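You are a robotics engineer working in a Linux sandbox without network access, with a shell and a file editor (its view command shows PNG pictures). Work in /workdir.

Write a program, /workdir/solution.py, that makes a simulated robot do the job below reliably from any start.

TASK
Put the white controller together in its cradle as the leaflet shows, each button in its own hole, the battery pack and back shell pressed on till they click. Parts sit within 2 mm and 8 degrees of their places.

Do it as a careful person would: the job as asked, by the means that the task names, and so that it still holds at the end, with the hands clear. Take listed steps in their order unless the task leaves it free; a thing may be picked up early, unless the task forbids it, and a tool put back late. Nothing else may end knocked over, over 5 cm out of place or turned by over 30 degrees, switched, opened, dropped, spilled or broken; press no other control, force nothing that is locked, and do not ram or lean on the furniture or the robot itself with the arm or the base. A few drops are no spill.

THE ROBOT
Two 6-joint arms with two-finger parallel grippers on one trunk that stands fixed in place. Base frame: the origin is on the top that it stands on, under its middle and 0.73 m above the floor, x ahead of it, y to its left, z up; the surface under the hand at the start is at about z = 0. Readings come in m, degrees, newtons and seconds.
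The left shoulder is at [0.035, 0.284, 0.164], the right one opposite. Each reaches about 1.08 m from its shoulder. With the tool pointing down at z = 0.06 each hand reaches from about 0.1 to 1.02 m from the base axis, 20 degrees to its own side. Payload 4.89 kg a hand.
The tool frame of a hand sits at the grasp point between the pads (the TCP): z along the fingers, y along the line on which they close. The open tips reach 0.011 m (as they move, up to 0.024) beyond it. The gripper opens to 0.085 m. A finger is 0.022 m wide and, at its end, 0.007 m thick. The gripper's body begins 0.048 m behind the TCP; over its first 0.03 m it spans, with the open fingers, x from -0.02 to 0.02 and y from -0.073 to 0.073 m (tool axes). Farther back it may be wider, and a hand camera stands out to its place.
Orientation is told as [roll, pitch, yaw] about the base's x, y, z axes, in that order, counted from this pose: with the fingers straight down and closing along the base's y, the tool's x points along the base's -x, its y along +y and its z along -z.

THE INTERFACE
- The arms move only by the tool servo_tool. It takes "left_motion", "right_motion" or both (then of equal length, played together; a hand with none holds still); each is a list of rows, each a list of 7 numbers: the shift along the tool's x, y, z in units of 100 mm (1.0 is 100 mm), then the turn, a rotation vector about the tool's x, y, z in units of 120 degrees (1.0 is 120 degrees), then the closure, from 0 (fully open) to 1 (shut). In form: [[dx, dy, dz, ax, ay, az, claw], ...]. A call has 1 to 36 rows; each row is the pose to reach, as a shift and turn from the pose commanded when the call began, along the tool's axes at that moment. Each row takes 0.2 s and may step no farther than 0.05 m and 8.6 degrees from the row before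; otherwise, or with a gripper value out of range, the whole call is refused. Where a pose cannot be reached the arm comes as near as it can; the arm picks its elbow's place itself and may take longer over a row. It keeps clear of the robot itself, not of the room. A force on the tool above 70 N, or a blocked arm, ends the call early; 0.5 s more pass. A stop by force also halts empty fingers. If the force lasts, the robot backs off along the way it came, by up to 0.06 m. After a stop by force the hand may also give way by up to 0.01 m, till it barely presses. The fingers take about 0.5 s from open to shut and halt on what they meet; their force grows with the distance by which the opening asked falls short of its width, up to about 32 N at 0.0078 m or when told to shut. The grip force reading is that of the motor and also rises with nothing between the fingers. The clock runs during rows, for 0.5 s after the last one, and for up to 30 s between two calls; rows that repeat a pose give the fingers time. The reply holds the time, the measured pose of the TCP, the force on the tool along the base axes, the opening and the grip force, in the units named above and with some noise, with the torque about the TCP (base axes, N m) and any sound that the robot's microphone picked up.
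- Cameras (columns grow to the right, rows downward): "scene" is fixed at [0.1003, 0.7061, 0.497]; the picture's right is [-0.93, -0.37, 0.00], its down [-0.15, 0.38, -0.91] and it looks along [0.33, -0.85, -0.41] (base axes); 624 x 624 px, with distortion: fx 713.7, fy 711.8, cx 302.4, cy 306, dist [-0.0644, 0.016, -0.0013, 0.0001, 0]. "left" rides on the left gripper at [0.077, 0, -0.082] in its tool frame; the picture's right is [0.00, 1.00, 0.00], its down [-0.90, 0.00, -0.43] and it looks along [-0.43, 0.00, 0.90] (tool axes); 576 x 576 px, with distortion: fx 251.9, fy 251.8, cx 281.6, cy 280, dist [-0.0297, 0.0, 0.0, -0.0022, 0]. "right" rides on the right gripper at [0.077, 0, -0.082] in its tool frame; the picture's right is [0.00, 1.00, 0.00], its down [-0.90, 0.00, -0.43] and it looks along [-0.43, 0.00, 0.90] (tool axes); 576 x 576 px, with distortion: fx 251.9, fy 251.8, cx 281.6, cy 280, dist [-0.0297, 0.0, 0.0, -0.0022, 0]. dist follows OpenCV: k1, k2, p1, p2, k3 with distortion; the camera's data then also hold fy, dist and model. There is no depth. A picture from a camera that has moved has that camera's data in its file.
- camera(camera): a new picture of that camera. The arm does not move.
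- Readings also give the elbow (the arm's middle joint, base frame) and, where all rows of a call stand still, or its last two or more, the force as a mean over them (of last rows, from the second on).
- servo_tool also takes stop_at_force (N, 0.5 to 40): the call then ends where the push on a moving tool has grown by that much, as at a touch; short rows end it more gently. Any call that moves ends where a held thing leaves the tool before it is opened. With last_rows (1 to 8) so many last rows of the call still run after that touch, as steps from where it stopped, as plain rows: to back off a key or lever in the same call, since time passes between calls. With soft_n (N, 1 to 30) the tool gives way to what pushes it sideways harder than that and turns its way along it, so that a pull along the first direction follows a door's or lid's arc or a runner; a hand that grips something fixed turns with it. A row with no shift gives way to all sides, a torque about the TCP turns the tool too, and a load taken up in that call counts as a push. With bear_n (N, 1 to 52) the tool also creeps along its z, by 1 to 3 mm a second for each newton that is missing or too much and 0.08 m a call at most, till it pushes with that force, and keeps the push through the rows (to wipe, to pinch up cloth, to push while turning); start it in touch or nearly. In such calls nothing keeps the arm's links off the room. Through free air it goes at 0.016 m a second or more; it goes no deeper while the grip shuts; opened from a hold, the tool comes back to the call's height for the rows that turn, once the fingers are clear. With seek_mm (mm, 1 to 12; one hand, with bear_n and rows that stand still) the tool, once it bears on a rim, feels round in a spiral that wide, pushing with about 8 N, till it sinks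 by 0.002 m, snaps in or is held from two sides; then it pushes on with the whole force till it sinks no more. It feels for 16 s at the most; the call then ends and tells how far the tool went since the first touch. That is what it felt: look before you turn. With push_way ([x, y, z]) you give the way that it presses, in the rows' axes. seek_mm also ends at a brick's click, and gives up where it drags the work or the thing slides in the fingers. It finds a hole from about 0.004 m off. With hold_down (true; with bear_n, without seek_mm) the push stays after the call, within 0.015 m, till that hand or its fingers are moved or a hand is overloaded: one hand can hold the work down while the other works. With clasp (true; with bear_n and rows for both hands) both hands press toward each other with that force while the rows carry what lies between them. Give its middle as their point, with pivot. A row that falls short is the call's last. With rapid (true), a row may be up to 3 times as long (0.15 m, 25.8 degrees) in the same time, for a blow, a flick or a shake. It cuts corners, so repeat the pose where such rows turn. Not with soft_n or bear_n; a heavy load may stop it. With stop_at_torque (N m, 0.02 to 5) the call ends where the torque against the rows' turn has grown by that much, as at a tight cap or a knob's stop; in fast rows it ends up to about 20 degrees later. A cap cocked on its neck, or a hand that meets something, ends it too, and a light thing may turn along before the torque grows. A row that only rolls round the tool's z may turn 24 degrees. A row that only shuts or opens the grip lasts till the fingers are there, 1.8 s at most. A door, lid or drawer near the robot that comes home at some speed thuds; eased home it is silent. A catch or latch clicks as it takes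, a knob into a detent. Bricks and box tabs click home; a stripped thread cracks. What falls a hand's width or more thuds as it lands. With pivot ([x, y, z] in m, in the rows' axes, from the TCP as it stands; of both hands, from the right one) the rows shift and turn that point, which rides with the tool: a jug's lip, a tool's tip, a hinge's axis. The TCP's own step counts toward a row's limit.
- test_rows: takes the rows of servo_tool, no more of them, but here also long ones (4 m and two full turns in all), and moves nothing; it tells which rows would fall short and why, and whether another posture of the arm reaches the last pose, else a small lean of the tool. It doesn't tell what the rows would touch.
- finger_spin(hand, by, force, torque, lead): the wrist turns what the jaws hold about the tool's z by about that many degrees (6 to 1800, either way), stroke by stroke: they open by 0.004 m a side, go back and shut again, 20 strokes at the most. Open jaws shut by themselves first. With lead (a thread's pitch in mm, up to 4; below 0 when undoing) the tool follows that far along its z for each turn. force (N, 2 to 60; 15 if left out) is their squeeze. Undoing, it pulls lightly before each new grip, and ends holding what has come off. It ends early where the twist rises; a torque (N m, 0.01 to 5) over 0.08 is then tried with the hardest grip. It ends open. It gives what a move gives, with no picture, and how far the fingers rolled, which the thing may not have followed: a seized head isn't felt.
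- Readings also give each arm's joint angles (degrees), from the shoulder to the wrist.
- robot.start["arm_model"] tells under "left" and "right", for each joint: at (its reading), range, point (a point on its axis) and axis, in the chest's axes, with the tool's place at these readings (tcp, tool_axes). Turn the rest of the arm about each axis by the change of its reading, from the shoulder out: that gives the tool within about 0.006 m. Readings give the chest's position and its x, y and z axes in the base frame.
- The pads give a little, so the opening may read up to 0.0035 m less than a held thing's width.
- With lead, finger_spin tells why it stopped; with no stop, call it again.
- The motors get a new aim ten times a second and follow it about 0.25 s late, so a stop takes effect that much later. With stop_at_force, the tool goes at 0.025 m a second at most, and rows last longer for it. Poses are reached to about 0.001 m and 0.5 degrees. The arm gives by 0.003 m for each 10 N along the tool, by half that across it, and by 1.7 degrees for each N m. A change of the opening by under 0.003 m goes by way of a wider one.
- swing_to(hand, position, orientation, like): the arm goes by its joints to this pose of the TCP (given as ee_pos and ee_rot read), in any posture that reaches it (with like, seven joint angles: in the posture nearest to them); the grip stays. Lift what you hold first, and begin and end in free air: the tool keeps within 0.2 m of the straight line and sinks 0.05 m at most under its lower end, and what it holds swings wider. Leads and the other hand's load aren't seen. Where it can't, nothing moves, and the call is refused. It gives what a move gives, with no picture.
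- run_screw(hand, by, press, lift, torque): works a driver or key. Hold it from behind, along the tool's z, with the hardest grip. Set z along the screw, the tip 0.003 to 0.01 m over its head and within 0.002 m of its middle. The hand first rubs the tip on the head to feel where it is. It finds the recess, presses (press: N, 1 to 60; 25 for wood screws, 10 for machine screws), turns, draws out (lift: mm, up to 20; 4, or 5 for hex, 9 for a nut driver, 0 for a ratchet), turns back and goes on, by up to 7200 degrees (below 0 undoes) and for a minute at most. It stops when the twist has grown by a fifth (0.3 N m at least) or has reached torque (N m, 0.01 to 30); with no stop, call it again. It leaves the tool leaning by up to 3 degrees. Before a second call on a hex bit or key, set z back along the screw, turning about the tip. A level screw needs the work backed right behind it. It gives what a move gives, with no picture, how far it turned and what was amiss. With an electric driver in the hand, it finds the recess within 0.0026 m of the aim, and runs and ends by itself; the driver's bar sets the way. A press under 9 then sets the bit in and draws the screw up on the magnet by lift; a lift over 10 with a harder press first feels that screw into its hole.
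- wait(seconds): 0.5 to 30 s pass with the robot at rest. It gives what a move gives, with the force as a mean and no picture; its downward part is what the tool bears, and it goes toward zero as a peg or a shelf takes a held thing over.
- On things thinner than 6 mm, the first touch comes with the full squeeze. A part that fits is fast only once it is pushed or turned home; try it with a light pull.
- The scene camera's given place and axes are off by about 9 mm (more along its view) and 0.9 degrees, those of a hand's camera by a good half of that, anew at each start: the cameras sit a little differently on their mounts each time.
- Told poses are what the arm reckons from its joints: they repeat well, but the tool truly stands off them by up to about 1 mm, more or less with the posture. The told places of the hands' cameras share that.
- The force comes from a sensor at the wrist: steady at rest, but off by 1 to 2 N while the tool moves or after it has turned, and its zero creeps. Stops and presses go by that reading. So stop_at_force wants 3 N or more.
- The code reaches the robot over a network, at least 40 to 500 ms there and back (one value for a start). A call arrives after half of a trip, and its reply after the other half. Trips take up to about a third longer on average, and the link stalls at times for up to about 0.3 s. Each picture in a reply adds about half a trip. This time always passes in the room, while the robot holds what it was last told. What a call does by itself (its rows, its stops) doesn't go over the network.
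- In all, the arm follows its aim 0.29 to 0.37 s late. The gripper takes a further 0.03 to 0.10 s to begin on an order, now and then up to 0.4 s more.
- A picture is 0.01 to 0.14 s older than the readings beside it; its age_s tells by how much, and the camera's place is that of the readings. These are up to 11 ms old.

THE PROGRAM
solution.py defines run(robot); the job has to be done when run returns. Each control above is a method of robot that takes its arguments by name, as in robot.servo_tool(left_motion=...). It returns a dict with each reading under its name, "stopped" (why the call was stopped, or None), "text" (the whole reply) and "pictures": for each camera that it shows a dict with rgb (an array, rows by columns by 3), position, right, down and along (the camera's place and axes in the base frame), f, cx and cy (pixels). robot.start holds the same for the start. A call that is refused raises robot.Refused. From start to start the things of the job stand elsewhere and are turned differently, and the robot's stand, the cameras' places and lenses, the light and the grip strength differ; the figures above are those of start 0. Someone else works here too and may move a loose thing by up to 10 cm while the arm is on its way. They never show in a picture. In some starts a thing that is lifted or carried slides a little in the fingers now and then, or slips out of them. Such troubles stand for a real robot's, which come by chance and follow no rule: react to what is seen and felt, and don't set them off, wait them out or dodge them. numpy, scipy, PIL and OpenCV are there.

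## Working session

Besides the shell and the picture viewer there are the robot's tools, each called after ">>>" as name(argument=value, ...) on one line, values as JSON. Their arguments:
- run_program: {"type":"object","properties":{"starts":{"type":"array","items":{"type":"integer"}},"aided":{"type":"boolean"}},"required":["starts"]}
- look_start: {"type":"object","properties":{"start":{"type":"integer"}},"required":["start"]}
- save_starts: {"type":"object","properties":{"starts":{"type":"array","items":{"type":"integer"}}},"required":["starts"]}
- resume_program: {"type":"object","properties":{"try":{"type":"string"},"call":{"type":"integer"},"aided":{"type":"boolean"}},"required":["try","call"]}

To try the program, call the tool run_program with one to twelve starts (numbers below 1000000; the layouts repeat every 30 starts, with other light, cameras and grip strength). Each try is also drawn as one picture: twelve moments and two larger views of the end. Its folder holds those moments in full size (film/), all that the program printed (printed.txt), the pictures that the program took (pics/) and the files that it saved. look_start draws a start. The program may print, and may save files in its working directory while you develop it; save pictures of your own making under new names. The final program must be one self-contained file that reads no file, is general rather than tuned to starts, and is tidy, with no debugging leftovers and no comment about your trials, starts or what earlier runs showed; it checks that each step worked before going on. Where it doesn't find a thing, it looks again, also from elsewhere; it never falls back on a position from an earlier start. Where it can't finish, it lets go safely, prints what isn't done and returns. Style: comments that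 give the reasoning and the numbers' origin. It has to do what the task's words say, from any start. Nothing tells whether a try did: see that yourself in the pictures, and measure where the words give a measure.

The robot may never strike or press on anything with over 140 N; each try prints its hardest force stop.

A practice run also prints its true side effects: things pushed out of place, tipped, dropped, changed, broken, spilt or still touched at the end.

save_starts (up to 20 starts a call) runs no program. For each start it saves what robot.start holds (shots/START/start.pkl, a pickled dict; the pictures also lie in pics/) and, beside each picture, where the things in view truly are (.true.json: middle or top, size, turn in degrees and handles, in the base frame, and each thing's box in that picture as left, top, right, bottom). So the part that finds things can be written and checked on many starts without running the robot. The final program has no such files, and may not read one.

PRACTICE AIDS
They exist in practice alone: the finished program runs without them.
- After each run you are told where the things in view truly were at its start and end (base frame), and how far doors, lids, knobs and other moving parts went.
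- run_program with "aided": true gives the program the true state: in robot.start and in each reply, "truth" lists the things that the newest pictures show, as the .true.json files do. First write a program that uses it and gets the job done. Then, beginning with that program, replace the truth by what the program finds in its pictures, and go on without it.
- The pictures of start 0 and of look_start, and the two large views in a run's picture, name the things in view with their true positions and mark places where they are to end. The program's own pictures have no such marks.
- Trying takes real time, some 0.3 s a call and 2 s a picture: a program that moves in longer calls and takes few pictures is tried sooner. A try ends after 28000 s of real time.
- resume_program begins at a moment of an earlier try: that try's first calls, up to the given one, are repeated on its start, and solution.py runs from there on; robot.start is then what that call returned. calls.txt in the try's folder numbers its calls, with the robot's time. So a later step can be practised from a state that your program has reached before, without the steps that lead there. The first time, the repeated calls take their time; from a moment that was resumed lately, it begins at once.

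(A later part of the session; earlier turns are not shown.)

```bash
cd /workdir; for f in runs/0{09,14,15,16,19,20,21}_*/log.txt; do grep -q "TEST DROP" $f && continue; grep -B7 "left the fingers\|held thing left" $f | grep "shut\|left the fingers\|held [a-z]* [a-z]* \[.*tilt" | cut -c1-75 | tr '\n' '|' | sed "s#^#$(basename $(dirname $f)) #; s/  */ /g; s/$/\n/"; done; ls -d runs/0{09,14,15,16,19,20,21}_* | wc -l; cd dev; cat dr.py
```

```text
014_start0 865/1389 shut 40.00 40.00 [ 0.1 -0.3 0. ]| 870/1394 !!! SETBACK the back shell has left the fingers|
014_start1 1312/1871 shut 39.90 40.00 [ 0.1 -0.7 -0.2]|1314/1874 !!! SETBACK the back shell has left the fingers|
014_start8 115/ 264 shut 12.40 12.40 [ 0.1 -1. 0.9]| 118/ 267 !!! SETBACK the teal button has left the fingers|
014_start9 374/ 659 shut 27.10 27.00 [ 0. -0.7 -0.1]| 376/ 663 !!! SETBACK the rumble motor has left the fingers| 523/ 870 shut 27.10 27.00 [-0.2 0.1 0.8]| 526/ 874 !!! SETBACK the rumble motor has left the fingers|
015_start12 993/2303 shut 56.20 56.00 [ 0.2 -0.1 -0.4]| 999/2310 !!! SETBACK the back shell has left the fingers|
015_start13 916/2216 shut 12.80 13.00 [-0.1 -0.1 0.4]| 921/2222 !!! SETBACK the circuit board has left the fingers|
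016_start11 582/ 815 shut 26.70 27.00 [0.8 0.4 0.3]| 587/ 824 !!! SETBACK the rumble motor has left the fingers|
016_start13 786/1094 shut 12.80 13.00 [ 0.5 -0.8 0.4]| 788/1096 !!! SETBACK the circuit board has left the fingers|
016_start2 552/ 706 shut 10.80 11.00 [0.4 0.2 0.6]| 561/ 717 !!! SETBACK the thumb stick has left the fingers|
016_start3 548/ 786 shut 18.10 18.00 [-0.3 -0.7 0.9]| 551/ 789 !!! SETBACK the rumble motor has left the fingers|
021_start40 516/ 889 shut 12.10 12.00 [0. 0.2 0.9]| 527/ 905 !!! SETBACK the cross pad has left the fingers|
021_start42 640/1086 shut 26.60 27.00 [0.5 0.5 0.7]| 644/1094 !!! SETBACK the rumble motor has left the fingers|
021_start43 781/1273 shut 46.00 46.00 [ 0. 0.7 -0.2]| 784/1276 !!! SETBACK the battery pack has left the fingers|
54
# compact story of a run: dr.py RUN [t0 t1]
import sys,re
t0,t1=(int(sys.argv[2]),int(sys.argv[3])) if len(sys.argv)>2 else (0,1e9)
out=[];last=None;pic=None
for l in open(f'/workdir/runs/{sys.argv[1]}/log.txt'):
    m=re.match(r'\s*(\d+)/\s*\d+ (.*)',l)
    if not m: print(l.rstrip()); continue
    t,s=int(m[1]),re.sub(r'\s+',' ',m[2]).replace('[ ','[').replace(' ]',']').strip()
    if s.startswith('pic'): pic=s.split()[1]
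    if not t0<=t<=t1: continue
    for a,b in ((' button',''),('thumb ',''),('rumble ',''),('shoulder ',''),(' pack',''),('TRUE ',''),('score ','s'),('rival ','r'),('agree ','a'),('tilt ','t'),('yaw ','y'),('measured ','m'),('!!! SETBACK the','!'),('!!! SETBACK','!'),('=== ','')): s=s.replace(a,b)
    if re.match(r'm\d',s): last=f'{t} p{pic} {s}'; continue
    if s.startswith(('JUDGE','!')) and last: print(last,'->seated'*(s.startswith('JUDGE') and 'None' not in s)); last=None
    if s.startswith(('TEST','!','NUDGE','BOARD','stopped','HEARD','END')): print(t,s[:90])
    if s.startswith('plan'): print('    ',s)
```

```bash
cd /workdir/dev; python dr.py 022_start63 0 1000 | cut -c1-140
```

```text
107 p19 m2 s0.80 r0.41 a1.00 teal [45. 269.9 22.7] t0 y-103 err [0.2 0.1 0.2] t0 y97.0 
     plan left w 12 costs 0.9 1.6 0.7 open 24 24 lean 0 0 seat 0
124 TEST DROP teal [4.77 29.12 -0.]
127 ! teal has left the fingers
138 p23 m2 s0.84 r0.33 a1.00 teal [15.9 88.1 22.9] t0 y-89 err [0.1 0.3 0.3] t0 y38.0 
158 p27 m2 s0.83 r0.34 a1.00 teal [15.9 88.1 22.9] t0 y-113 err [0.1 0.3 0.4] t0 y38.0 
     plan left w 12 costs 5.9 0.7 1.1 open 16 24 lean 0 0 seat 0
211 p34 m2 s0.84 r0.42 a1.00 pink [-90. 343.9 8.4] t0 y-60 err [0.2 0.2 -0.1] t0 y27.0 
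     plan left w 12 costs 4.3 2.2 3.1 open 24 24 lean 15 15 seat 0
233 TEST DROP pink [-6.27 21.58 -0.]
235 ! pink has left the fingers
274 p43 m4 s0.13 r0.10 a0.00 pink [-11.4 20.3 30.4] t133 y116 err [-1.2 -1.4 10.9] t90 y29.0 
274 ! pink is not where it was seen
292 p46 m2 s0.62 r0.27 a0.32 pink [-148. 200.7 8.4] t0 y-120 err [-137.8 178.9 -11.2] t90 y29.0 
292 ! pink is not where it was seen
447 ! pink is nowhere to be seen
488 p106 m4 s0.22 r0.19 a0.06 pink [-11.8 20.5 37.8] t90 y170 err [-1.6 -1.3 18.2] t90 y29.0 
488 ! pink is not where it was seen
515 p111 m4 s0.14 r0.12 a0.02 pink [-9.1 19.9 30.4] t77 y15 err [1.1 -1.9 10.9] t90 y29.0 
515 ! pink is not where it was seen
515 !!! GIVEN UP the pink is not where it was seen
543 p115 m2 s0.77 r0.34 a0.91 purple [-148.2 200.8 8.5] t0 y-105 err [0. 0. -0.] t0 y-28.0 
     plan left w 12 costs 0.6 0.8 0.3 open 24 24 lean 0 0 seat 0
562 TEST DROP purple [0. 0. 0.]
565 ! purple has left the fingers
579 p119 m2 s0.58 r0.45 a0.94 purple [11.5 32.8 35.5] t2 y-91 err [0.7 -0. -0.] t1 y45.0 ->seated
600 p123 m2 s0.85 r0.39 a0.82 orange [-97. 190.8 22.3] t0 y-110 err [0.2 0. -0.3] t0 y-117.0 
     plan left w 12 costs 4.4 1.7 3.5 open 24 24 lean 15 15 seat 0
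619 TEST DROP orange [0. 0. 0.]
622 ! orange has left the fingers
633 p127 m2 s0.79 r0.51 a0.89 orange [23.9 46. 35.8] t0 y-80 err [0.1 0.2 0.3] t0 y135.0 ->seated
651 p131 m2 s0.85 r0.29 a0.76 stick [-15.2 359. 13.6] t0 y-93 err [0.1 0.3 0.1] t0 y-167.0 
     plan left w 11 costs 0.6 1.2 0.3 open 23 23 lean 0 0 seat 0
673 TEST DROP stick [-0.04 3.13 -0.]
676 ! stick has left the fingers
702 p136 m3 s0.65 r0.25 a1.00 stick [-1.3 13.9 41.4] t61 y-114 err [-0.1 0.2 0.9] t61 y53.0 
723 p140 m2 s0.58 r0.21 a1.00 stick [-1.3 13.9 41.4] t61 y-117 err [-0.1 0.1 0.9] t61 y53.0 
     plan right w 11 costs 11.1 1.9 2.5 open 15 23 lean 46 15 seat 1
740 stopped right stopped in row 6 (right hand): the held thing left the tool; the commanded p
740 HEARD stopped in row 6 (right hand): the held thing left the tool; the commanded pose is n
740 ! stick has left the fingers
758 p146 m2 s0.69 r0.25 a0.95 stick [10.2 -5.9 43.9] t77 y15 err [0.4 0.4 0.4] t77 y-111.0 
766 p148 m2 s0.77 r0.30 a0.86 stick [-100.9 -81.7 28.] t0 y-94 err [0.3 0.5 0.4] t0 y21.0 
     plan right w 11 costs 0.6 1.1 0.3 open 23 18 lean 0 0 seat 0
782 TEST DROP stick [-16.45 -18.88 -0.]
784 ! stick has left the fingers
797 p152 m2 s0.60 r0.19 a0.48 stick [-91.9 0.8 25.4] t77 y-90 err [0.3 0. 0.9] t77 y63.0 
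819 p156 m2 s0.61 r0.18 a0.46 stick [-91.9 0.8 25.3] t77 y-90 err [0.3 0.1 0.8] t77 y63.0 
     plan left w 11 costs 8.1 4.8 5.2 open 23 23 lean 32 45 seat None
867 p161 m2 s0.95 r0.28 a0.95 stick [22. 252.2 28.3] t0 y-95 err [0.2 -0.6 0.7] t0 y52.0 
     plan left w 11 costs 1.1 1.8 0.3 open 23 18 lean 0 0 seat 0
901 stopped left stopped in row 13 (left hand): the force on the tool changed by as much as wa
903 stopped left stopped in row 5 (left hand): the force on the tool changed by as much as was
903 ! stick stopped 10.2 mm above its seat
916 stopped left stopped in row 13 (left hand): the force on the tool changed by as much as wa
918 stopped left stopped in row 5 (left hand): the force on the tool changed by as much as was
918 ! stick stopped 10.1 mm above its seat
931 stopped left stopped in row 9 (left hand): the force on the tool changed by as much as was
941 ! front shell is not to be seen in its cradle
947 ! front shell is not to be seen in its cradle
952 ! front shell is not to be seen in its cradle
958 ! front shell is not to be seen in its cradle
963 ! front shell is not to be seen in its cradle
969 ! front shell is not to be seen in its cradle
974 ! front shell is not to be seen in its cradle
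980 ! front shell is not to be seen in its cradle
985 ! front shell is not to be seen in its cradle
985 !!! GIVEN UP the front shell is not to be seen in its cradle
990 ! front shell is not to be seen in its cradle
996 ! front shell is not to be seen in its cradle
996 !!! GIVEN UP the front shell is not to be seen in its cradle
```

```bash
cd /workdir/dev; sed -i "s/('=== ','')/('=== ',''),('stopped in row','r'),('the force on the tool changed by as much as','force')/" dr.py; python dr.py 022_start75 0 1000 | cut -c1-110 | grep -v "shell is not" | head -70
```

```text
120 p19 m2 s0.89 r0.43 a1.00 teal [115.3 256.6 22.6] t0 y-107 err [-0.5 -0.1 -0.1] t0 y84.0 
     plan left w 12 costs 0.9 1.6 0.7 open 24 24 lean 0 0 seat 0
139 stopped left r 15 (left hand): the held thing left the tool; the commanded pose is now the
139 HEARD r 15 (left hand): the held thing left the tool; the commanded pose is now the mone
139 ! teal has left the fingers
150 p23 m2 s0.85 r0.38 a1.00 teal [74.6 180.9 22.8] t0 y-111 err [-0.7 0.5 0.1] t0 y17.0 
174 p27 m2 s0.85 r0.37 a1.00 teal [74.4 180.6 22.7] t0 y-98 err [-1. 0.2 -0.] t0 y17.0 
     plan left w 12 costs 1.5 1.6 0.7 open 24 24 lean 0 0 seat 0
192 TEST DROP teal [0. 0. 0.]
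195 ! teal has left the fingers
220 p33 m2 s0.74 r0.51 a1.00 teal [-1.2 56.5 40.2] t99 y55 err [-0.4 -0.4 0.5] t99 y-124.0 
229 p35 m2 s0.89 r0.37 a1.00 pink [78.8 147.8 23.] t0 y-106 err [-0.8 -0.6 0.3] t0 y-179.0 
     plan left w 12 costs 4.4 2.4 3.5 open 24 19 lean 15 15 seat 0
249 TEST DROP pink [10.07 12.88 -0.]
253 ! pink has left the fingers
263 p39 m2 s0.84 r0.47 a1.00 pink [13.5 62.9 41.4] t97 y145 err [0.3 -0.1 0.7] t97 y-42.0 
285 p43 m2 s0.74 r0.55 a1.00 pink [13.6 62.8 41.4] t97 y148 err [0.3 -0.2 0.7] t97 y-42.0 
300 p46 m3 s0.72 r0.37 a1.00 teal [-2.9 62.3 39.] t81 y-16 err [-0.2 0.4 0.3] t82 y-146.0 
     plan right w 18 costs 11.5 0.3 4.1 open 20 30 lean 9 0 seat None
322 stopped right r 1 (right hand): the held thing left the tool; the commanded pose is now th
322 HEARD r 1 (right hand): the held thing left the tool; the commanded pose is now the mone
324 ! fingers shut to 0 mm, not on the pink's 18
336 ! front shell has tipped in its cradle
352 p52 m2 s0.89 r0.48 a0.84 purple [-62.3 333.3 9.] t0 y-88 err [-0.6 -0.1 0.3] t0 y-52.0 
     plan right w 12 costs 1.3 0.7 0.7 open 24 24 lean 0 0 seat 0
380 TEST DROP purple [-5.32 21.74 -0.]
383 ! purple has left the fingers
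464 p70 m3 s0.56 r0.27 a1.00 purple [15.5 70.1 39.] t90 y-98 err [0.3 0.2 0.2] t90 y-98.0 
474 p72 m2 s-0.59 r-0.65 a0.00 orange [131.5 116. 24.8] t19 y50 err [77.4 24.8 2.1] t180 y-33.0 
474 ! orange is not where it was seen
499 p77 m2 s0.77 r0.43 a0.77 orange [54.3 91.6 22.6] t180 y-94 err [0.3 0.4 -0.1] t180 y-33.0 
     plan left w 10 costs 1.4 6.6 0.3 open 22 22 lean 15 55 seat None
557 p82 m2 s0.61 r0.38 a1.00 orange [19.2 246.8 20.3] t90 y33 err [-0.7 -0.2 0.6] t90 y-148.0 
     plan right w 12 costs 7.4 4.3 2.4 open 24 24 lean 45 45 seat None
611 p87 m2 s0.97 r0.39 a1.00 orange [-14.3 -180.8 23.3] t0 y-105 err [-1.3 0.4 0.6] t0 y-65.0 
     plan right w 12 costs 1.4 2.5 0.7 open 24 19 lean 0 0 seat 0
630 TEST DROP orange [-1.11 -6.55 -0.]
633 ! orange has left the fingers
654 p93 m2 s0.83 r0.51 a0.77 orange [28. 27. 39.] t81 y107 err [-0.4 -0.1 0.3] t81 y-64.0 
665 p95 m2 s0.78 r0.41 a1.00 teal [-3.4 63.2 38.9] t90 y-9 err [0.4 0.4 0.2] t90 y172.0 
688 p99 m4 s0.27 r0.27 a0.86 pink [26. 59.4 43.5] t132 y-103 err [-6.2 -0.7 4.8] t90 y157.0 
688 ! pink is not where it was seen
702 p102 m2 s0.76 r0.41 a1.00 pink [32.5 60.7 39.1] t90 y157 err [0.2 0.6 0.4] t90 y157.0 
720 p106 m2 s0.80 r0.41 a1.00 teal [-3.4 63.2 38.9] t90 y-9 err [0.4 0.4 0.2] t90 y172.0 
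728 p108 m2 s0.77 r0.44 a1.00 purple [15.5 69.9 38.9] t90 y-98 err [0.3 -0. 0.2] t90 y-98.0 
737 p110 m2 s0.78 r0.43 a1.00 pink [32.4 60.5 39.1] t90 y156 err [0.2 0.4 0.4] t90 y157.0 
737 NUDGE teal left [-0. -14. 0. 0. 0. 0.] lean 0
772 p114 m2 s0.80 r0.46 a1.00 teal [-3.7 61.9 38.7] t81 y-8 err [0.1 0.1 1.] t81 y-168.0 
781 p116 m2 s0.69 r0.50 a0.89 purple [15.5 70. 38.9] t91 y-98 err [0.3 0. 0.2] t90 y-98.0 
789 p118 m2 s0.78 r0.45 a1.00 pink [32.5 60.5 39.2] t90 y156 err [0.2 0.4 0.5] t90 y157.0 
789 NUDGE teal left [-0. -14. 0. 0. 0. 0.] lean 0
824 p122 m2 s0.70 r0.34 a0.93 teal [-3.7 61.9 38.7] t81 y-7 err [0. 0. 1.] t81 y-166.0 
833 p124 m2 s0.76 r0.63 a1.00 purple [15.4 70. 38.9] t90 y-98 err [0.3 0.1 0.2] t90 y-98.0 
842 p126 m2 s0.80 r0.50 a0.93 pink [32.5 60.5 39.1] t90 y156 err [0.3 0.5 0.4] t90 y157.0 
842 NUDGE teal left [-0. -14. 0. 0. 0. 0.] lean 0
870 p130 m2 s0.80 r0.41 a1.00 teal [-3.5 61.9 38.8] t81 y-7 err [0.3 0. 1.1] t81 y-166.0 
880 p132 m2 s0.72 r0.44 a1.00 purple [15.4 69.9 38.9] t91 y-98 err [0.2 -0. 0.2] t90 y-98.0 
888 p134 m2 s0.78 r0.49 a1.00 pink [32.5 60.5 39.2] t90 y156 err [0.2 0.4 0.5] t90 y157.0 
888 NUDGE teal left [-0. -14. 0. 0. 0. 0.] lean 0
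921 p138 m2 s0.65 r0.38 a0.95 teal [-3.4 62.3 38.5] t81 y-7 err [0.3 0.5 0.8] t81 y-165.0 
930 p140 m2 s0.76 r0.48 a1.00 purple [15.4 70.1 38.9] t90 y-98 err [0.3 0.1 0.2] t90 y-98.0 
939 p142 m2 s0.78 r0.51 a0.92 pink [32.6 60.5 39.1] t90 y156 err [0.3 0.4 0.4] t90 y157.0 
939 NUDGE teal left [-0. -14. 0. 0. 0. 0.] lean 0
976 p146 m2 s0.69 r0.38 a0.97 teal [-3.9 62. 38.6] t81 y-10 err [-0.1 0.2 0.9] t81 y-167.0 
985 p148 m2 s0.75 r0.51 a0.97 purple [15.5 70. 39.] t90 y-98 err [0.3 0.1 0.3] t90 y-98.0 
994 p150 m2 s0.79 r0.49 a0.91 pink [32.5 60.5 39.1] t90 y156 err [0.3 0.4 0.4] t90 y157.0 
994 NUDGE teal left [-0. -14. 0. 0. 0. 0.] lean 0
```

```bash
cd /workdir/dev; python dr.py 022_start62 150 700 | cut -c1-110 | awk '/GIVEN/{print; exit} {print}'; echo; python dr.py 022_start65 150 700 | cut -c1-110 | awk '/GIVEN/{print; exit} {print}'
```

```text
158 p27 m2 s0.71 r0.40 a1.00 teal [14.3 289.6 22.5] t0 y-67 err [-0.2 -0.2 -1.] t0 y-73.0 
     plan left w 12 costs 1.4 1.4 0.7 open 24 24 lean 0 0 seat 0
175 TEST DROP teal [0. 0. 0.]
178 ! teal has left the fingers
201 p33 m2 s0.77 r0.35 a0.48 teal [10.9 59.3 35.8] t3 y-89 err [-0.5 0.5 -0.7] t1 y136.0 ->seated
208 p35 m2 s0.86 r0.29 a1.00 pink [130.2 240. 22.9] t0 y-80 err [-0.3 0.3 -0.6] t0 y88.0 
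     plan left w 12 costs 0.9 4.1 0.7 open 24 16 lean 0 0 seat 0
225 TEST DROP pink [11.72 17.07 -0.]
228 ! pink has left the fingers
240 p39 m2 s0.78 r0.43 a1.00 pink [17.6 69.5 38.9] t90 y-97 err [-0.8 -0.3 -0.6] t90 y82.0 
263 p43 m2 s0.78 r0.43 a1.00 pink [17.6 69.5 38.9] t90 y-97 err [-0.8 -0.3 -0.6] t90 y82.0 
263 NUDGE pink left [14. 0. 0. 0. 0. 0.] lean 24
298 p47 m2 s0.74 r0.44 a1.00 pink [15.7 69.8 38.7] t81 y-99 err [-0.7 -0. -0.9] t81 y75.0 
298 NUDGE pink left [14. 0. 0. 0. 0. 0.] lean 0
332 p51 m2 s0.78 r0.41 a1.00 pink [17.1 69.7 38.8] t90 y-97 err [-1.3 -0.1 -0.7] t90 y82.0 
332 NUDGE pink left [14. 0. 0. 0. 0. 0.] lean 24
370 p55 m2 s0.74 r0.47 a1.00 pink [16.6 69.8 38.8] t86 y-99 err [-0.8 -0. -0.7] t86 y76.0 
370 NUDGE pink left [14. 0. 0. 0. 0. 0.] lean 24
407 p59 m2 s0.71 r0.44 a1.00 pink [17. 69.6 38.8] t90 y-97 err [-0.5 -0.1 -0.8] t90 y82.0 
407 NUDGE pink left [14. 0. 0. 0. 0. 0.] lean 24
442 p63 m2 s0.78 r0.38 a1.00 pink [16.5 69.7 38.8] t90 y-100 err [-0.9 -0.1 -0.7] t90 y80.0 
442 NUDGE pink left [14. 0. 0. 0. 0. 0.] lean 24
478 p67 m2 s0.80 r0.41 a1.00 pink [15. 70. 38.7] t83 y-101 err [-0.4 0.2 -0.9] t83 y74.0 
478 NUDGE pink left [14. 0. 0. 0. 0. 0.] lean 0
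512 p71 m2 s0.79 r0.45 a1.00 pink [15.7 69.9 38.8] t90 y-97 err [-0.7 0.1 -0.7] t90 y83.0 
512 NUDGE pink left [14. 0. 0. 0. 0. 0.] lean 24
525 ! pink does not stay in its seat
542 p75 m2 s0.90 r0.43 a0.90 purple [-4.8 260.9 22.7] t0 y-77 err [-0.3 0.1 -0.8] t0 y-26.0 
     plan left w 12 costs 0.6 1.2 0.3 open 24 24 lean 0 0 seat 0
561 TEST DROP purple [0. 0. 0.]
563 ! purple has left the fingers
577 p79 m2 s0.72 r0.36 a0.94 purple [11.2 33. 35.7] t1 y-90 err [-0.2 0.2 -0.8] t1 y-43.0 ->seated
591 p83 m2 s0.80 r0.48 a1.00 orange [-128.7 295.7 9.] t0 y-96 err [-0.2 -0.2 -0.5] t0 y91.0 
     plan left w 12 costs 4.4 4.4 3.5 open 24 16 lean 15 15 seat 0
610 stopped left r 22 (left hand): the held thing left the tool; the commanded pose is now the
610 HEARD r 22 (left hand): the held thing left the tool; the commanded pose is now the mone
610 ! orange has left the fingers
622 p87 m2 s0.89 r0.46 a0.99 orange [-23.6 101.8 20.3] t81 y-177 err [-1.1 1. -0.2] t81 y-1.0 
642 p91 m2 s0.86 r0.41 a1.00 orange [-23.7 101.8 20.3] t81 y-177 err [-1.1 1. -0.2] t81 y-1.0 
     plan left w 12 costs 2.2 1.6 1.2 open 24 24 lean 6 15 seat None
681 p96 m2 s0.89 r0.43 a1.00 orange [18.2 247.8 20.3] t90 y-180 err [-0.3 -0. -0.2] t90 y0.0 
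     plan left w 12 costs 8.5 4.8 2.4 open 24 24 lean 45 45 seat None

155 p27 m2 s0.73 r0.48 a1.00 teal [27.2 57.8 38.9] t90 y-84 err [0.5 -0.2 0.2] t90 y-84.0 
155 NUDGE teal left [0. 14. 0. 0. 0. 0.] lean 0
182 p31 m2 s0.70 r0.44 a1.00 teal [27.6 65.4 38.9] t90 y-83 err [-0.2 0.4 0.1] t90 y-83.0 
182 NUDGE teal left [-0. -14. 0. 0. 0. 0.] lean 0
204 p35 m2 s0.73 r0.45 a0.97 teal [27.4 58.2 38.7] t81 y-85 err [-0.4 0.2 0.9] t81 y-85.0 
     plan left w 12 costs 12.0 3.3 1.1 open 15 24 lean 51 30 seat None
244 stopped left r 5 (left hand): the held thing left the tool; the commanded pose is now the 
244 HEARD r 5 (left hand): the held thing left the tool; the commanded pose is now the mone
244 ! teal has left the fingers
265 p47 m2 s0.84 r0.48 a1.00 teal [-22.2 314. 20.4] t91 y104 err [-0.1 0.2 0.7] t90 y-76.0 
274 p49 m2 s0.94 r0.41 a1.00 pink [57.5 145.2 23.] t0 y-101 err [-0. 0.1 0.2] t0 y30.0 
     plan left w 12 costs 0.6 0.6 0.3 open 24 24 lean 0 0 seat 0
291 TEST DROP pink [12.1 20.21 -0.]
293 ! pink has left the fingers
303 p53 m2 s0.81 r0.56 a1.00 pink [29.4 61.3 39.] t81 y14 err [-0.4 -0.7 0.2] t81 y-170.0 
316 p57 m2 s0.82 r0.53 a1.00 pink [29.4 61.3 39.] t81 y15 err [-0.4 -0.7 0.2] t81 y-170.0 
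316 NUDGE pink left [-12.12 7. 0. 0. 0. 0.] lean 0
340 p61 m2 s0.85 r0.39 a1.00 pink [28.8 63.9 38.9] t90 y10 err [0. -1.1 0.1] t90 y-170.0 
340 NUDGE pink left [-14. 0. 0. 0. 0. 0.] lean 0
364 p65 m2 s0.80 r0.36 a0.93 pink [22.1 63.3 38.7] t81 y10 err [0.3 -0.7 0.9] t81 y104.0 
364 NUDGE pink left [14. 0. 0. 0. 0. 0.] lean 0
389 p69 m2 s0.83 r0.41 a1.00 pink [29.1 64.1 38.7] t81 y6 err [0.3 -0.9 0.9] t81 y-178.0 
     plan left w 12 costs 11.6 3.1 4.4 open 15 24 lean 21 30 seat None
407 ! fingers shut to 0 mm, not on the pink's 12
420 p74 m2 s0.88 r0.48 a0.93 purple [84.9 317.2 23.] t0 y-106 err [-0. 0.1 0.2] t0 y148.0 
     plan left w 12 costs 0.6 1.2 0.3 open 24 24 lean 0 0 seat 0
441 TEST DROP purple [2.44 9.45 -0.]
444 ! purple has left the fingers
454 p78 m2 s0.82 r0.54 a1.00 purple [9.6 54.6 41.4] t98 y-17 err [-0.1 -0.3 0.6] t97 y157.0 
467 p82 m2 s0.77 r0.56 a1.00 purple [9.7 54.6 41.4] t97 y-16 err [-0.1 -0.4 0.6] t97 y157.0 
     plan left w 10 costs 6.0 0.3 3.2 open 17 22 lean 8 0 seat None
510 p87 m2 s0.85 r0.52 a1.00 purple [16.8 248. 20.4] t90 y-90 err [-0.4 0.1 0.6] t90 y90.0 
     plan left w 12 costs 7.4 4.4 1.2 open 24 24 lean 45 45 seat None
574 p92 m2 s0.69 r0.40 a0.96 purple [-26.9 -204.2 22.6] t0 y-77 err [-0.5 0. -0.1] t0 y172.0 
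     plan right w 12 costs 0.6 1.2 0.3 open 24 24 lean 0 0 seat 0
625 p99 m2 s0.93 r0.40 a0.54 orange [40. 311.1 23.] t0 y-95 err [0.1 0.1 0.3] t0 y5.0 
     plan left w 12 costs 1.8 3.0 0.9 open 24 24 lean 15 15 seat 0
641 TEST DROP orange [1.54 20.46 -0.]
644 ! orange has left the fingers
657 p103 m2 s0.74 r0.35 a0.94 orange [20.7 61.2 41.2] t71 y-176 err [-0.1 -0.7 0.5] t71 y1.0 
676 p107 m2 s0.70 r0.55 a1.00 orange [20.6 61.1 41.3] t70 y-166 err [-0.1 -0.8 0.5] t71 y1.0 
     plan left w 12 costs 12.1 3.0 4.9 open 16 24 lean 21 30 seat None
```

```bash
cd /workdir && ls && cat dev/build.sh && wc -l src/*.py && grep -n "_DROP" src/*.py | head
```

```text
cases
dev
pics
runs
shots
solution.py
src
start0
v
#!/bin/bash
# build.sh        -> dev/sol.py (no traces)   build.sh dev -> solution.py with traces   build.sh final -> solution.py clean
cd /workdir/src; cat m[0-9]*.py | grep -vE '^\s*trace(_[a-z]+)?\(' > /workdir/dev/sol.py
cat m[0-9]*.py x_trace.py > /workdir/dev/solt.py
[ "$1" = dev ] && cp /workdir/dev/solt.py /workdir/solution.py
[ "$1" = final ] && cp /workdir/dev/sol.py /workdir/solution.py
exit 0
   178 src/m0_head.py
   137 src/m1_shapes.py
   316 src/m2_kin.py
   205 src/m3_move.py
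   289 src/m4_view.py
   180 src/m5_kinds.py
   267 src/m6_fit.py
   298 src/m7_bench.py
   199 src/m8_plan.py
   235 src/m9_job.py
    61 src/x_collect.py
    27 src/x_probe.py
    81 src/x_trace.py
  2473 total
src/x_trace.py:42:_DROP = 0
src/x_trace.py:46:    rng = np.random.default_rng(int(robot.start['left_ee_pos'][0] * 1e4) + _DROP); dropped = set(); held = b.measure_held; out = []
src/x_trace.py:78:        elif _DROP: _drop_test(robot)
```

```bash
cd /workdir && cat src/m9_job.py
```

```text
# ------------------------------------------------------------------------ the job

class Job:
    SETBACKS, MOVES = 12, 20  # a part is given up after so many of either
    TIME = 4000.0  # seconds; four times what the job takes

    def __init__(self, robot):
        self.rig = Rig(robot)
        self.space = self.rig.space
        self.bench = Bench(self.rig)
        self.planner = Planner(self.rig)
        self.in_doubt = False  # whether the shell has to be looked over before the next part is taken

    def take(self, part, stance):
        rig, arm, kind = self.rig, stance.arm, part.kind
        trace_plan(stance)
        part.moves += 1
        part.tried.append((arm, stance.tool))
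        if not rig.travel(arm, rig.above(arm, stance.tool, stance.opening), stance.opening, [stance.tool]):
            raise Setback(f"there is no free way to the {kind.name}")
        # It may have been moved meanwhile.
        matcher = Matcher(kind, [self.bench.snap(arm)], self.space.screens(part))
        fit = matcher.refine(part.pose, (5, 4, 3, 2), np.diag([0.1, 0.1, 1e4, 1e4, 1e4, 1e4]))
        moved = fit.pose[:2, 3] - part.pose[:2, 3]
        trace('recheck', 'score %.2f agree %.2f' % (fit.score, matcher.agreement(fit.pose)), moved)
        if matcher.agreement(fit.pose) < 0.1 or fit.score < 0.35 or norm(moved) > 2.5:
            raise Setback(f"the {kind.name} no longer lies as it did")
        short = rig.lower(arm, shift(*moved) @ stance.tool)
        if short > 2.5:
            raise Setback(f"the fingers met something {short:.0f} mm before the {kind.name}")
        rig.fingers(arm, 0)
        trace('shut', arm.gap, stance.width, arm.force)
        if abs((gap := arm.gap) - stance.width) > 2.5:
            rig.fingers(arm, stance.opening)
            raise Setback(f"the fingers shut to {gap:.0f} mm, not on the {kind.name}'s {stance.width:.0f}")
        miss = point_of(inv(arm.pose), kind.middle(fit.pose)) - point_of(inv(stance.tool), part.middle)
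        part.in_hand = shift(miss[0], 0, miss[2]) @ inv(stance.tool) @ part.pose  # the pads centre it
        part.pose, part.seat, arm.load = None, None, part
        rig.rise(arm)

    def deliver(self, arm, due):
        """Puts the held part in its seat if the grip allows it and it is seen well, or else on the work board."""
        rig, part = self.rig, arm.load
        for sites in self.planner.sites(part, arm.pose @ part.in_hand, self.space.relief(), due):
            stance, site = self.planner.best_put(arm, sites)
            for _ in range(3):
                if not stance.arm or not rig.travel(arm, rig.above(arm, stance.tool), then=[stance.tool]):
                    trace('no put', site and site.seat, stance.cost)
                    break
                if not self.bench.measure_held(arm) and site.seat is not None:
                    break
                stance, _ = self.planner.best_put(arm, [site])
                if stance.arm and angle_between(stance.tool, arm.pose) < 12:
                    return self.put(stance, site)
        raise Setback(f"there is no way to put the {part.kind.name} down")

    def put(self, stance, site):
        rig, arm, part = self.rig, stance.arm, stance.arm.load
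        pose = site.poses[angle_between(site.poses, stance.tool @ part.in_hand).argmin()]
        rig.slide(arm, rig.above(arm, stance.tool))
        if site.seat is None:
            rig.lower(arm, stance.tool)
        else:
            self.insert(arm, stance.tool, pose)
        part.in_hand, part.pose, arm.load = None, pose, None
        rig.fingers(arm, stance.opening)
        rig.rise(arm)
        if site.seat is not None:
            rig.slide(arm, shift(z=15) @ arm.pose, opening=OPEN)
            views = [self.bench.snap(each) for each in (arm, arm.other)]
            gauged = [view for view in views if self.bench.gauge(view)]
            self.bench.check(part, gauged or views)
            # A step is looked over before the next one covers it.
            goes_on = any(part.kind in step and other.kind in step for step in STEPS for other in self.due())
            self.in_doubt |= not (gauged and goes_on)

    def insert(self, arm, goal, seat):
        """Lowers the held part into its guides. After a setback it is aimed a little aside, each time another way."""
        rig, part, kind = self.rig, arm.load, arm.load.kind
        aside = point_of(turn("z", 137 * part.setbacks), (0.7 * (part.setbacks > 1), 0, kind.entry + 2))
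        over = shift(*aside) @ seat @ inv(part.in_hand)
        rig.lower(arm, over, 0.0)
        rig.trim(arm, over)
        for _ in range(3):  # at a stop the hand gives way along the lead-in, so it goes on from there
            start = arm.pose[2, 3] - goal[2, 3]
            short = rig.lower(arm, shift(z=-start) @ arm.pose, kind.entry + 1, 9.0)
            if short < 1.2 or short > start - 0.3:
                break
        height = (arm.pose @ part.in_hand)[2, 3] - seat[2, 3]
        if short > 1.2 and height > kind.drop and not part.clicked:
            raise Setback(f"the {kind.name} stopped {height:.1f} mm above its seat")

    def touch(self, spot, force):
        """Lowers the nearer hand's shut fingers to a spot, or till they push with a force; gives that arm or None."""
        rig, tool = self.rig, shift(*spot) @ TOOL_DOWN @ shift(z=-tip_reach(0))
        for arm in sorted(rig.arms, key=lambda arm: norm(arm.pose[:3, 3] - spot)):
            if rig.travel(arm, rig.above(arm, tool, 0), 0, [tool]):
                rig.lower(arm, tool, 4.0, force)
                return arm
        return None

    def press(self, part):
        """Presses on a part with the shut fingers, on one spot after another, till it clicks; False if it doesn't."""
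        for force, spot in product((12, 30), part.kind.presses):
            if arm := self.touch(point_of(part.pose, spot), 4.0):
                self.rig.run(arm, [arm.pose] * 6, bear_n=force)
                trace('press', spot, force, arm.force, part.clicked)
                self.rig.rise(arm)
            if part.clicked:
                part.found(part.kind.seats[0])
                return True
        return False

    def nudge(self, part, stance, motion):
        """Draws a part along by its top. The arm gives, so aiming 1.5 mm too deep presses with about 4 N."""
        rig, arm = self.rig, stance.arm
        self.in_doubt = True
        trace('NUDGE', part.kind.name, arm.side, difference(motion @ part.pose, part.pose), 'lean %.0f' % arccos(-stance.tool[2, 2]))
        if rig.travel(arm, rig.above(arm, stance.tool, 0), 0, [stance.tool]):
            rig.lower(arm, stance.tool, force=3.0)
            start = shift(z=-1.5) @ arm.pose
            rig.run(arm, [start, *line(start, motion @ start, 2.0, 2.0), motion @ start], stop_at_force=10.0)
            trace('nudged', arm.force, difference(arm.pose, motion @ start))
            rig.rise(arm)

    def review(self):
        """Looks the shell over. If a push on one corner has tipped it in its cradle, the high corner is pushed back."""
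        shell, view = self.bench.find_shell()
        rim = placed(shell, prism(OUTLINE, [RIM]))
        x, y, z = rim[rim[:, 2].argmax()]
        trace('=== review: rim %.1f to %.1f' % (rim[:, 2].min() - RIM, z - RIM))
        if z - max(RIM, rim[:, 2].min()) > 2.5:
            self.touch((x, y, RIM), 10.0)
            raise Setback("the front shell has tipped in its cradle")
        self.in_doubt = False
        self.bench.review(shell, view)

    def due(self):
        """The parts that are left of the first step that is not finished."""
        left = [[part for part in self.bench.parts if part.kind in step and not part.done] for step in STEPS]
        return next(filter(None, left), [])

    def advance(self, part):
        """One move towards having a part in its seat: its own, or that of a part that is in the way."""
        self.bench.measure(part)
        seat = part.kind.seats[0]
        in_guides = norm((part.pose - seat)[:2, 3]) < 1.8 and part.kind.apart(part.pose, seat)[1] < 8
        if part.done or (in_guides and self.press(part)):
            return
        # Where neither it nor a neighbour can be taken with room to spare, grazing grips take turns with nudges.
        choices = [(each, False) for each in (part, *self.planner.neighbours(part))]
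        if part.moves % 3 < 2:
            choices.append((part, True))
        for chosen, grazing in choices:
            if chosen is not part:
                self.bench.measure(chosen)
            if stance := self.planner.plan(chosen, chosen in self.due(), grazing):
                self.take(chosen, stance)
                return self.deliver(stance.arm, chosen in self.due())
        part.moves += 1
        if not (plan := self.planner.nudge(part)):
            raise Setback(f"there is no room to take the {part.kind.name}")
        self.nudge(part, *plan)

    def regain(self):
        """Brings both hands into free air and notes what has left them; gives the arm that holds a part, if any."""
        for arm in self.rig.arms:
            if arm.load is not None and arm.gap < 3:
                part, arm.load = arm.load, None
                pose = arm.pose @ part.in_hand
                part.lose(part.kind.middle(pose))
                if part.kind.large:  # it is flat, and lands about as it fell
                    part.pose = shift(z=-self.space.relief().room(pose[None], part.kind.skin, -4.0)[0]) @ pose
                self.rig.fingers(arm, 10)
            self.rig.rise(arm)
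        return next((arm for arm in self.rig.arms if arm.load), None)

    def assemble(self):
        try:
            self.bench.take_bearings()
        except Setback:
            self.bench.take_bearings()
        while due := self.due():
            # What has fallen, or lies askew in the shell, comes first. A part that gives trouble waits for the others.
            urgent = [part for part in self.bench.parts if part.fallen or part.astray]
            part = min(urgent + due, key=lambda part: (not part.fallen, part.setbacks // 2))
            doubted = self.in_doubt
            try:
                if holder := self.regain():
                    part = holder.load
                    self.deliver(holder, part in due and part.setbacks % 4 != 3)
                elif part.fallen:  # it may hide other parts
                    trace('=== seek', part.kind.name)
                    self.bench.measure(part)
                elif self.in_doubt and not self.bench.shell_hidden:
                    self.review()
                else:
                    trace('=== advance', part.kind.name)
                    self.advance(part)
                if part.moves > self.MOVES:
                    raise Setback(f"the {part.kind.name} does not stay in its seat")
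            except Setback as setback:
                trace('!!! SETBACK', setback)
                self.in_doubt |= not doubted
                part.setbacks += 1
                if part.setbacks > self.SETBACKS:
                    raise
            if self.rig.time > self.TIME and self.due():
                raise Setback("it takes too long")

    def withdraw(self):
        """Sets down what is still held, and takes both hands clear."""
        rig = self.rig
        for arm in rig.arms:
            if arm.load is not None:
                arm.load = None
                rig.lower(arm, shift(z=tip_reach(arm.gap) - arm.pose[2, 3]) @ arm.pose, force=3.0)
                rig.fingers(arm, arm.gap + 6)
            rig.rise(arm)
            rig.slide(arm, shift(z=20) @ arm.pose)
        for arm in rig.arms:
            rig.go(arm, arm.rests()[0], OPEN)


def run(robot):
    job = Job(robot)
    for stage in (job.assemble, job.withdraw):
        try:
            stage()
        except Setback as setback:
            print(f"Stopped: {setback}.")
    left = [part.kind.name for part in job.bench.parts if not part.done]
    print("Not in place: " + ", ".join(left) if left else "The controller is put together.")
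```

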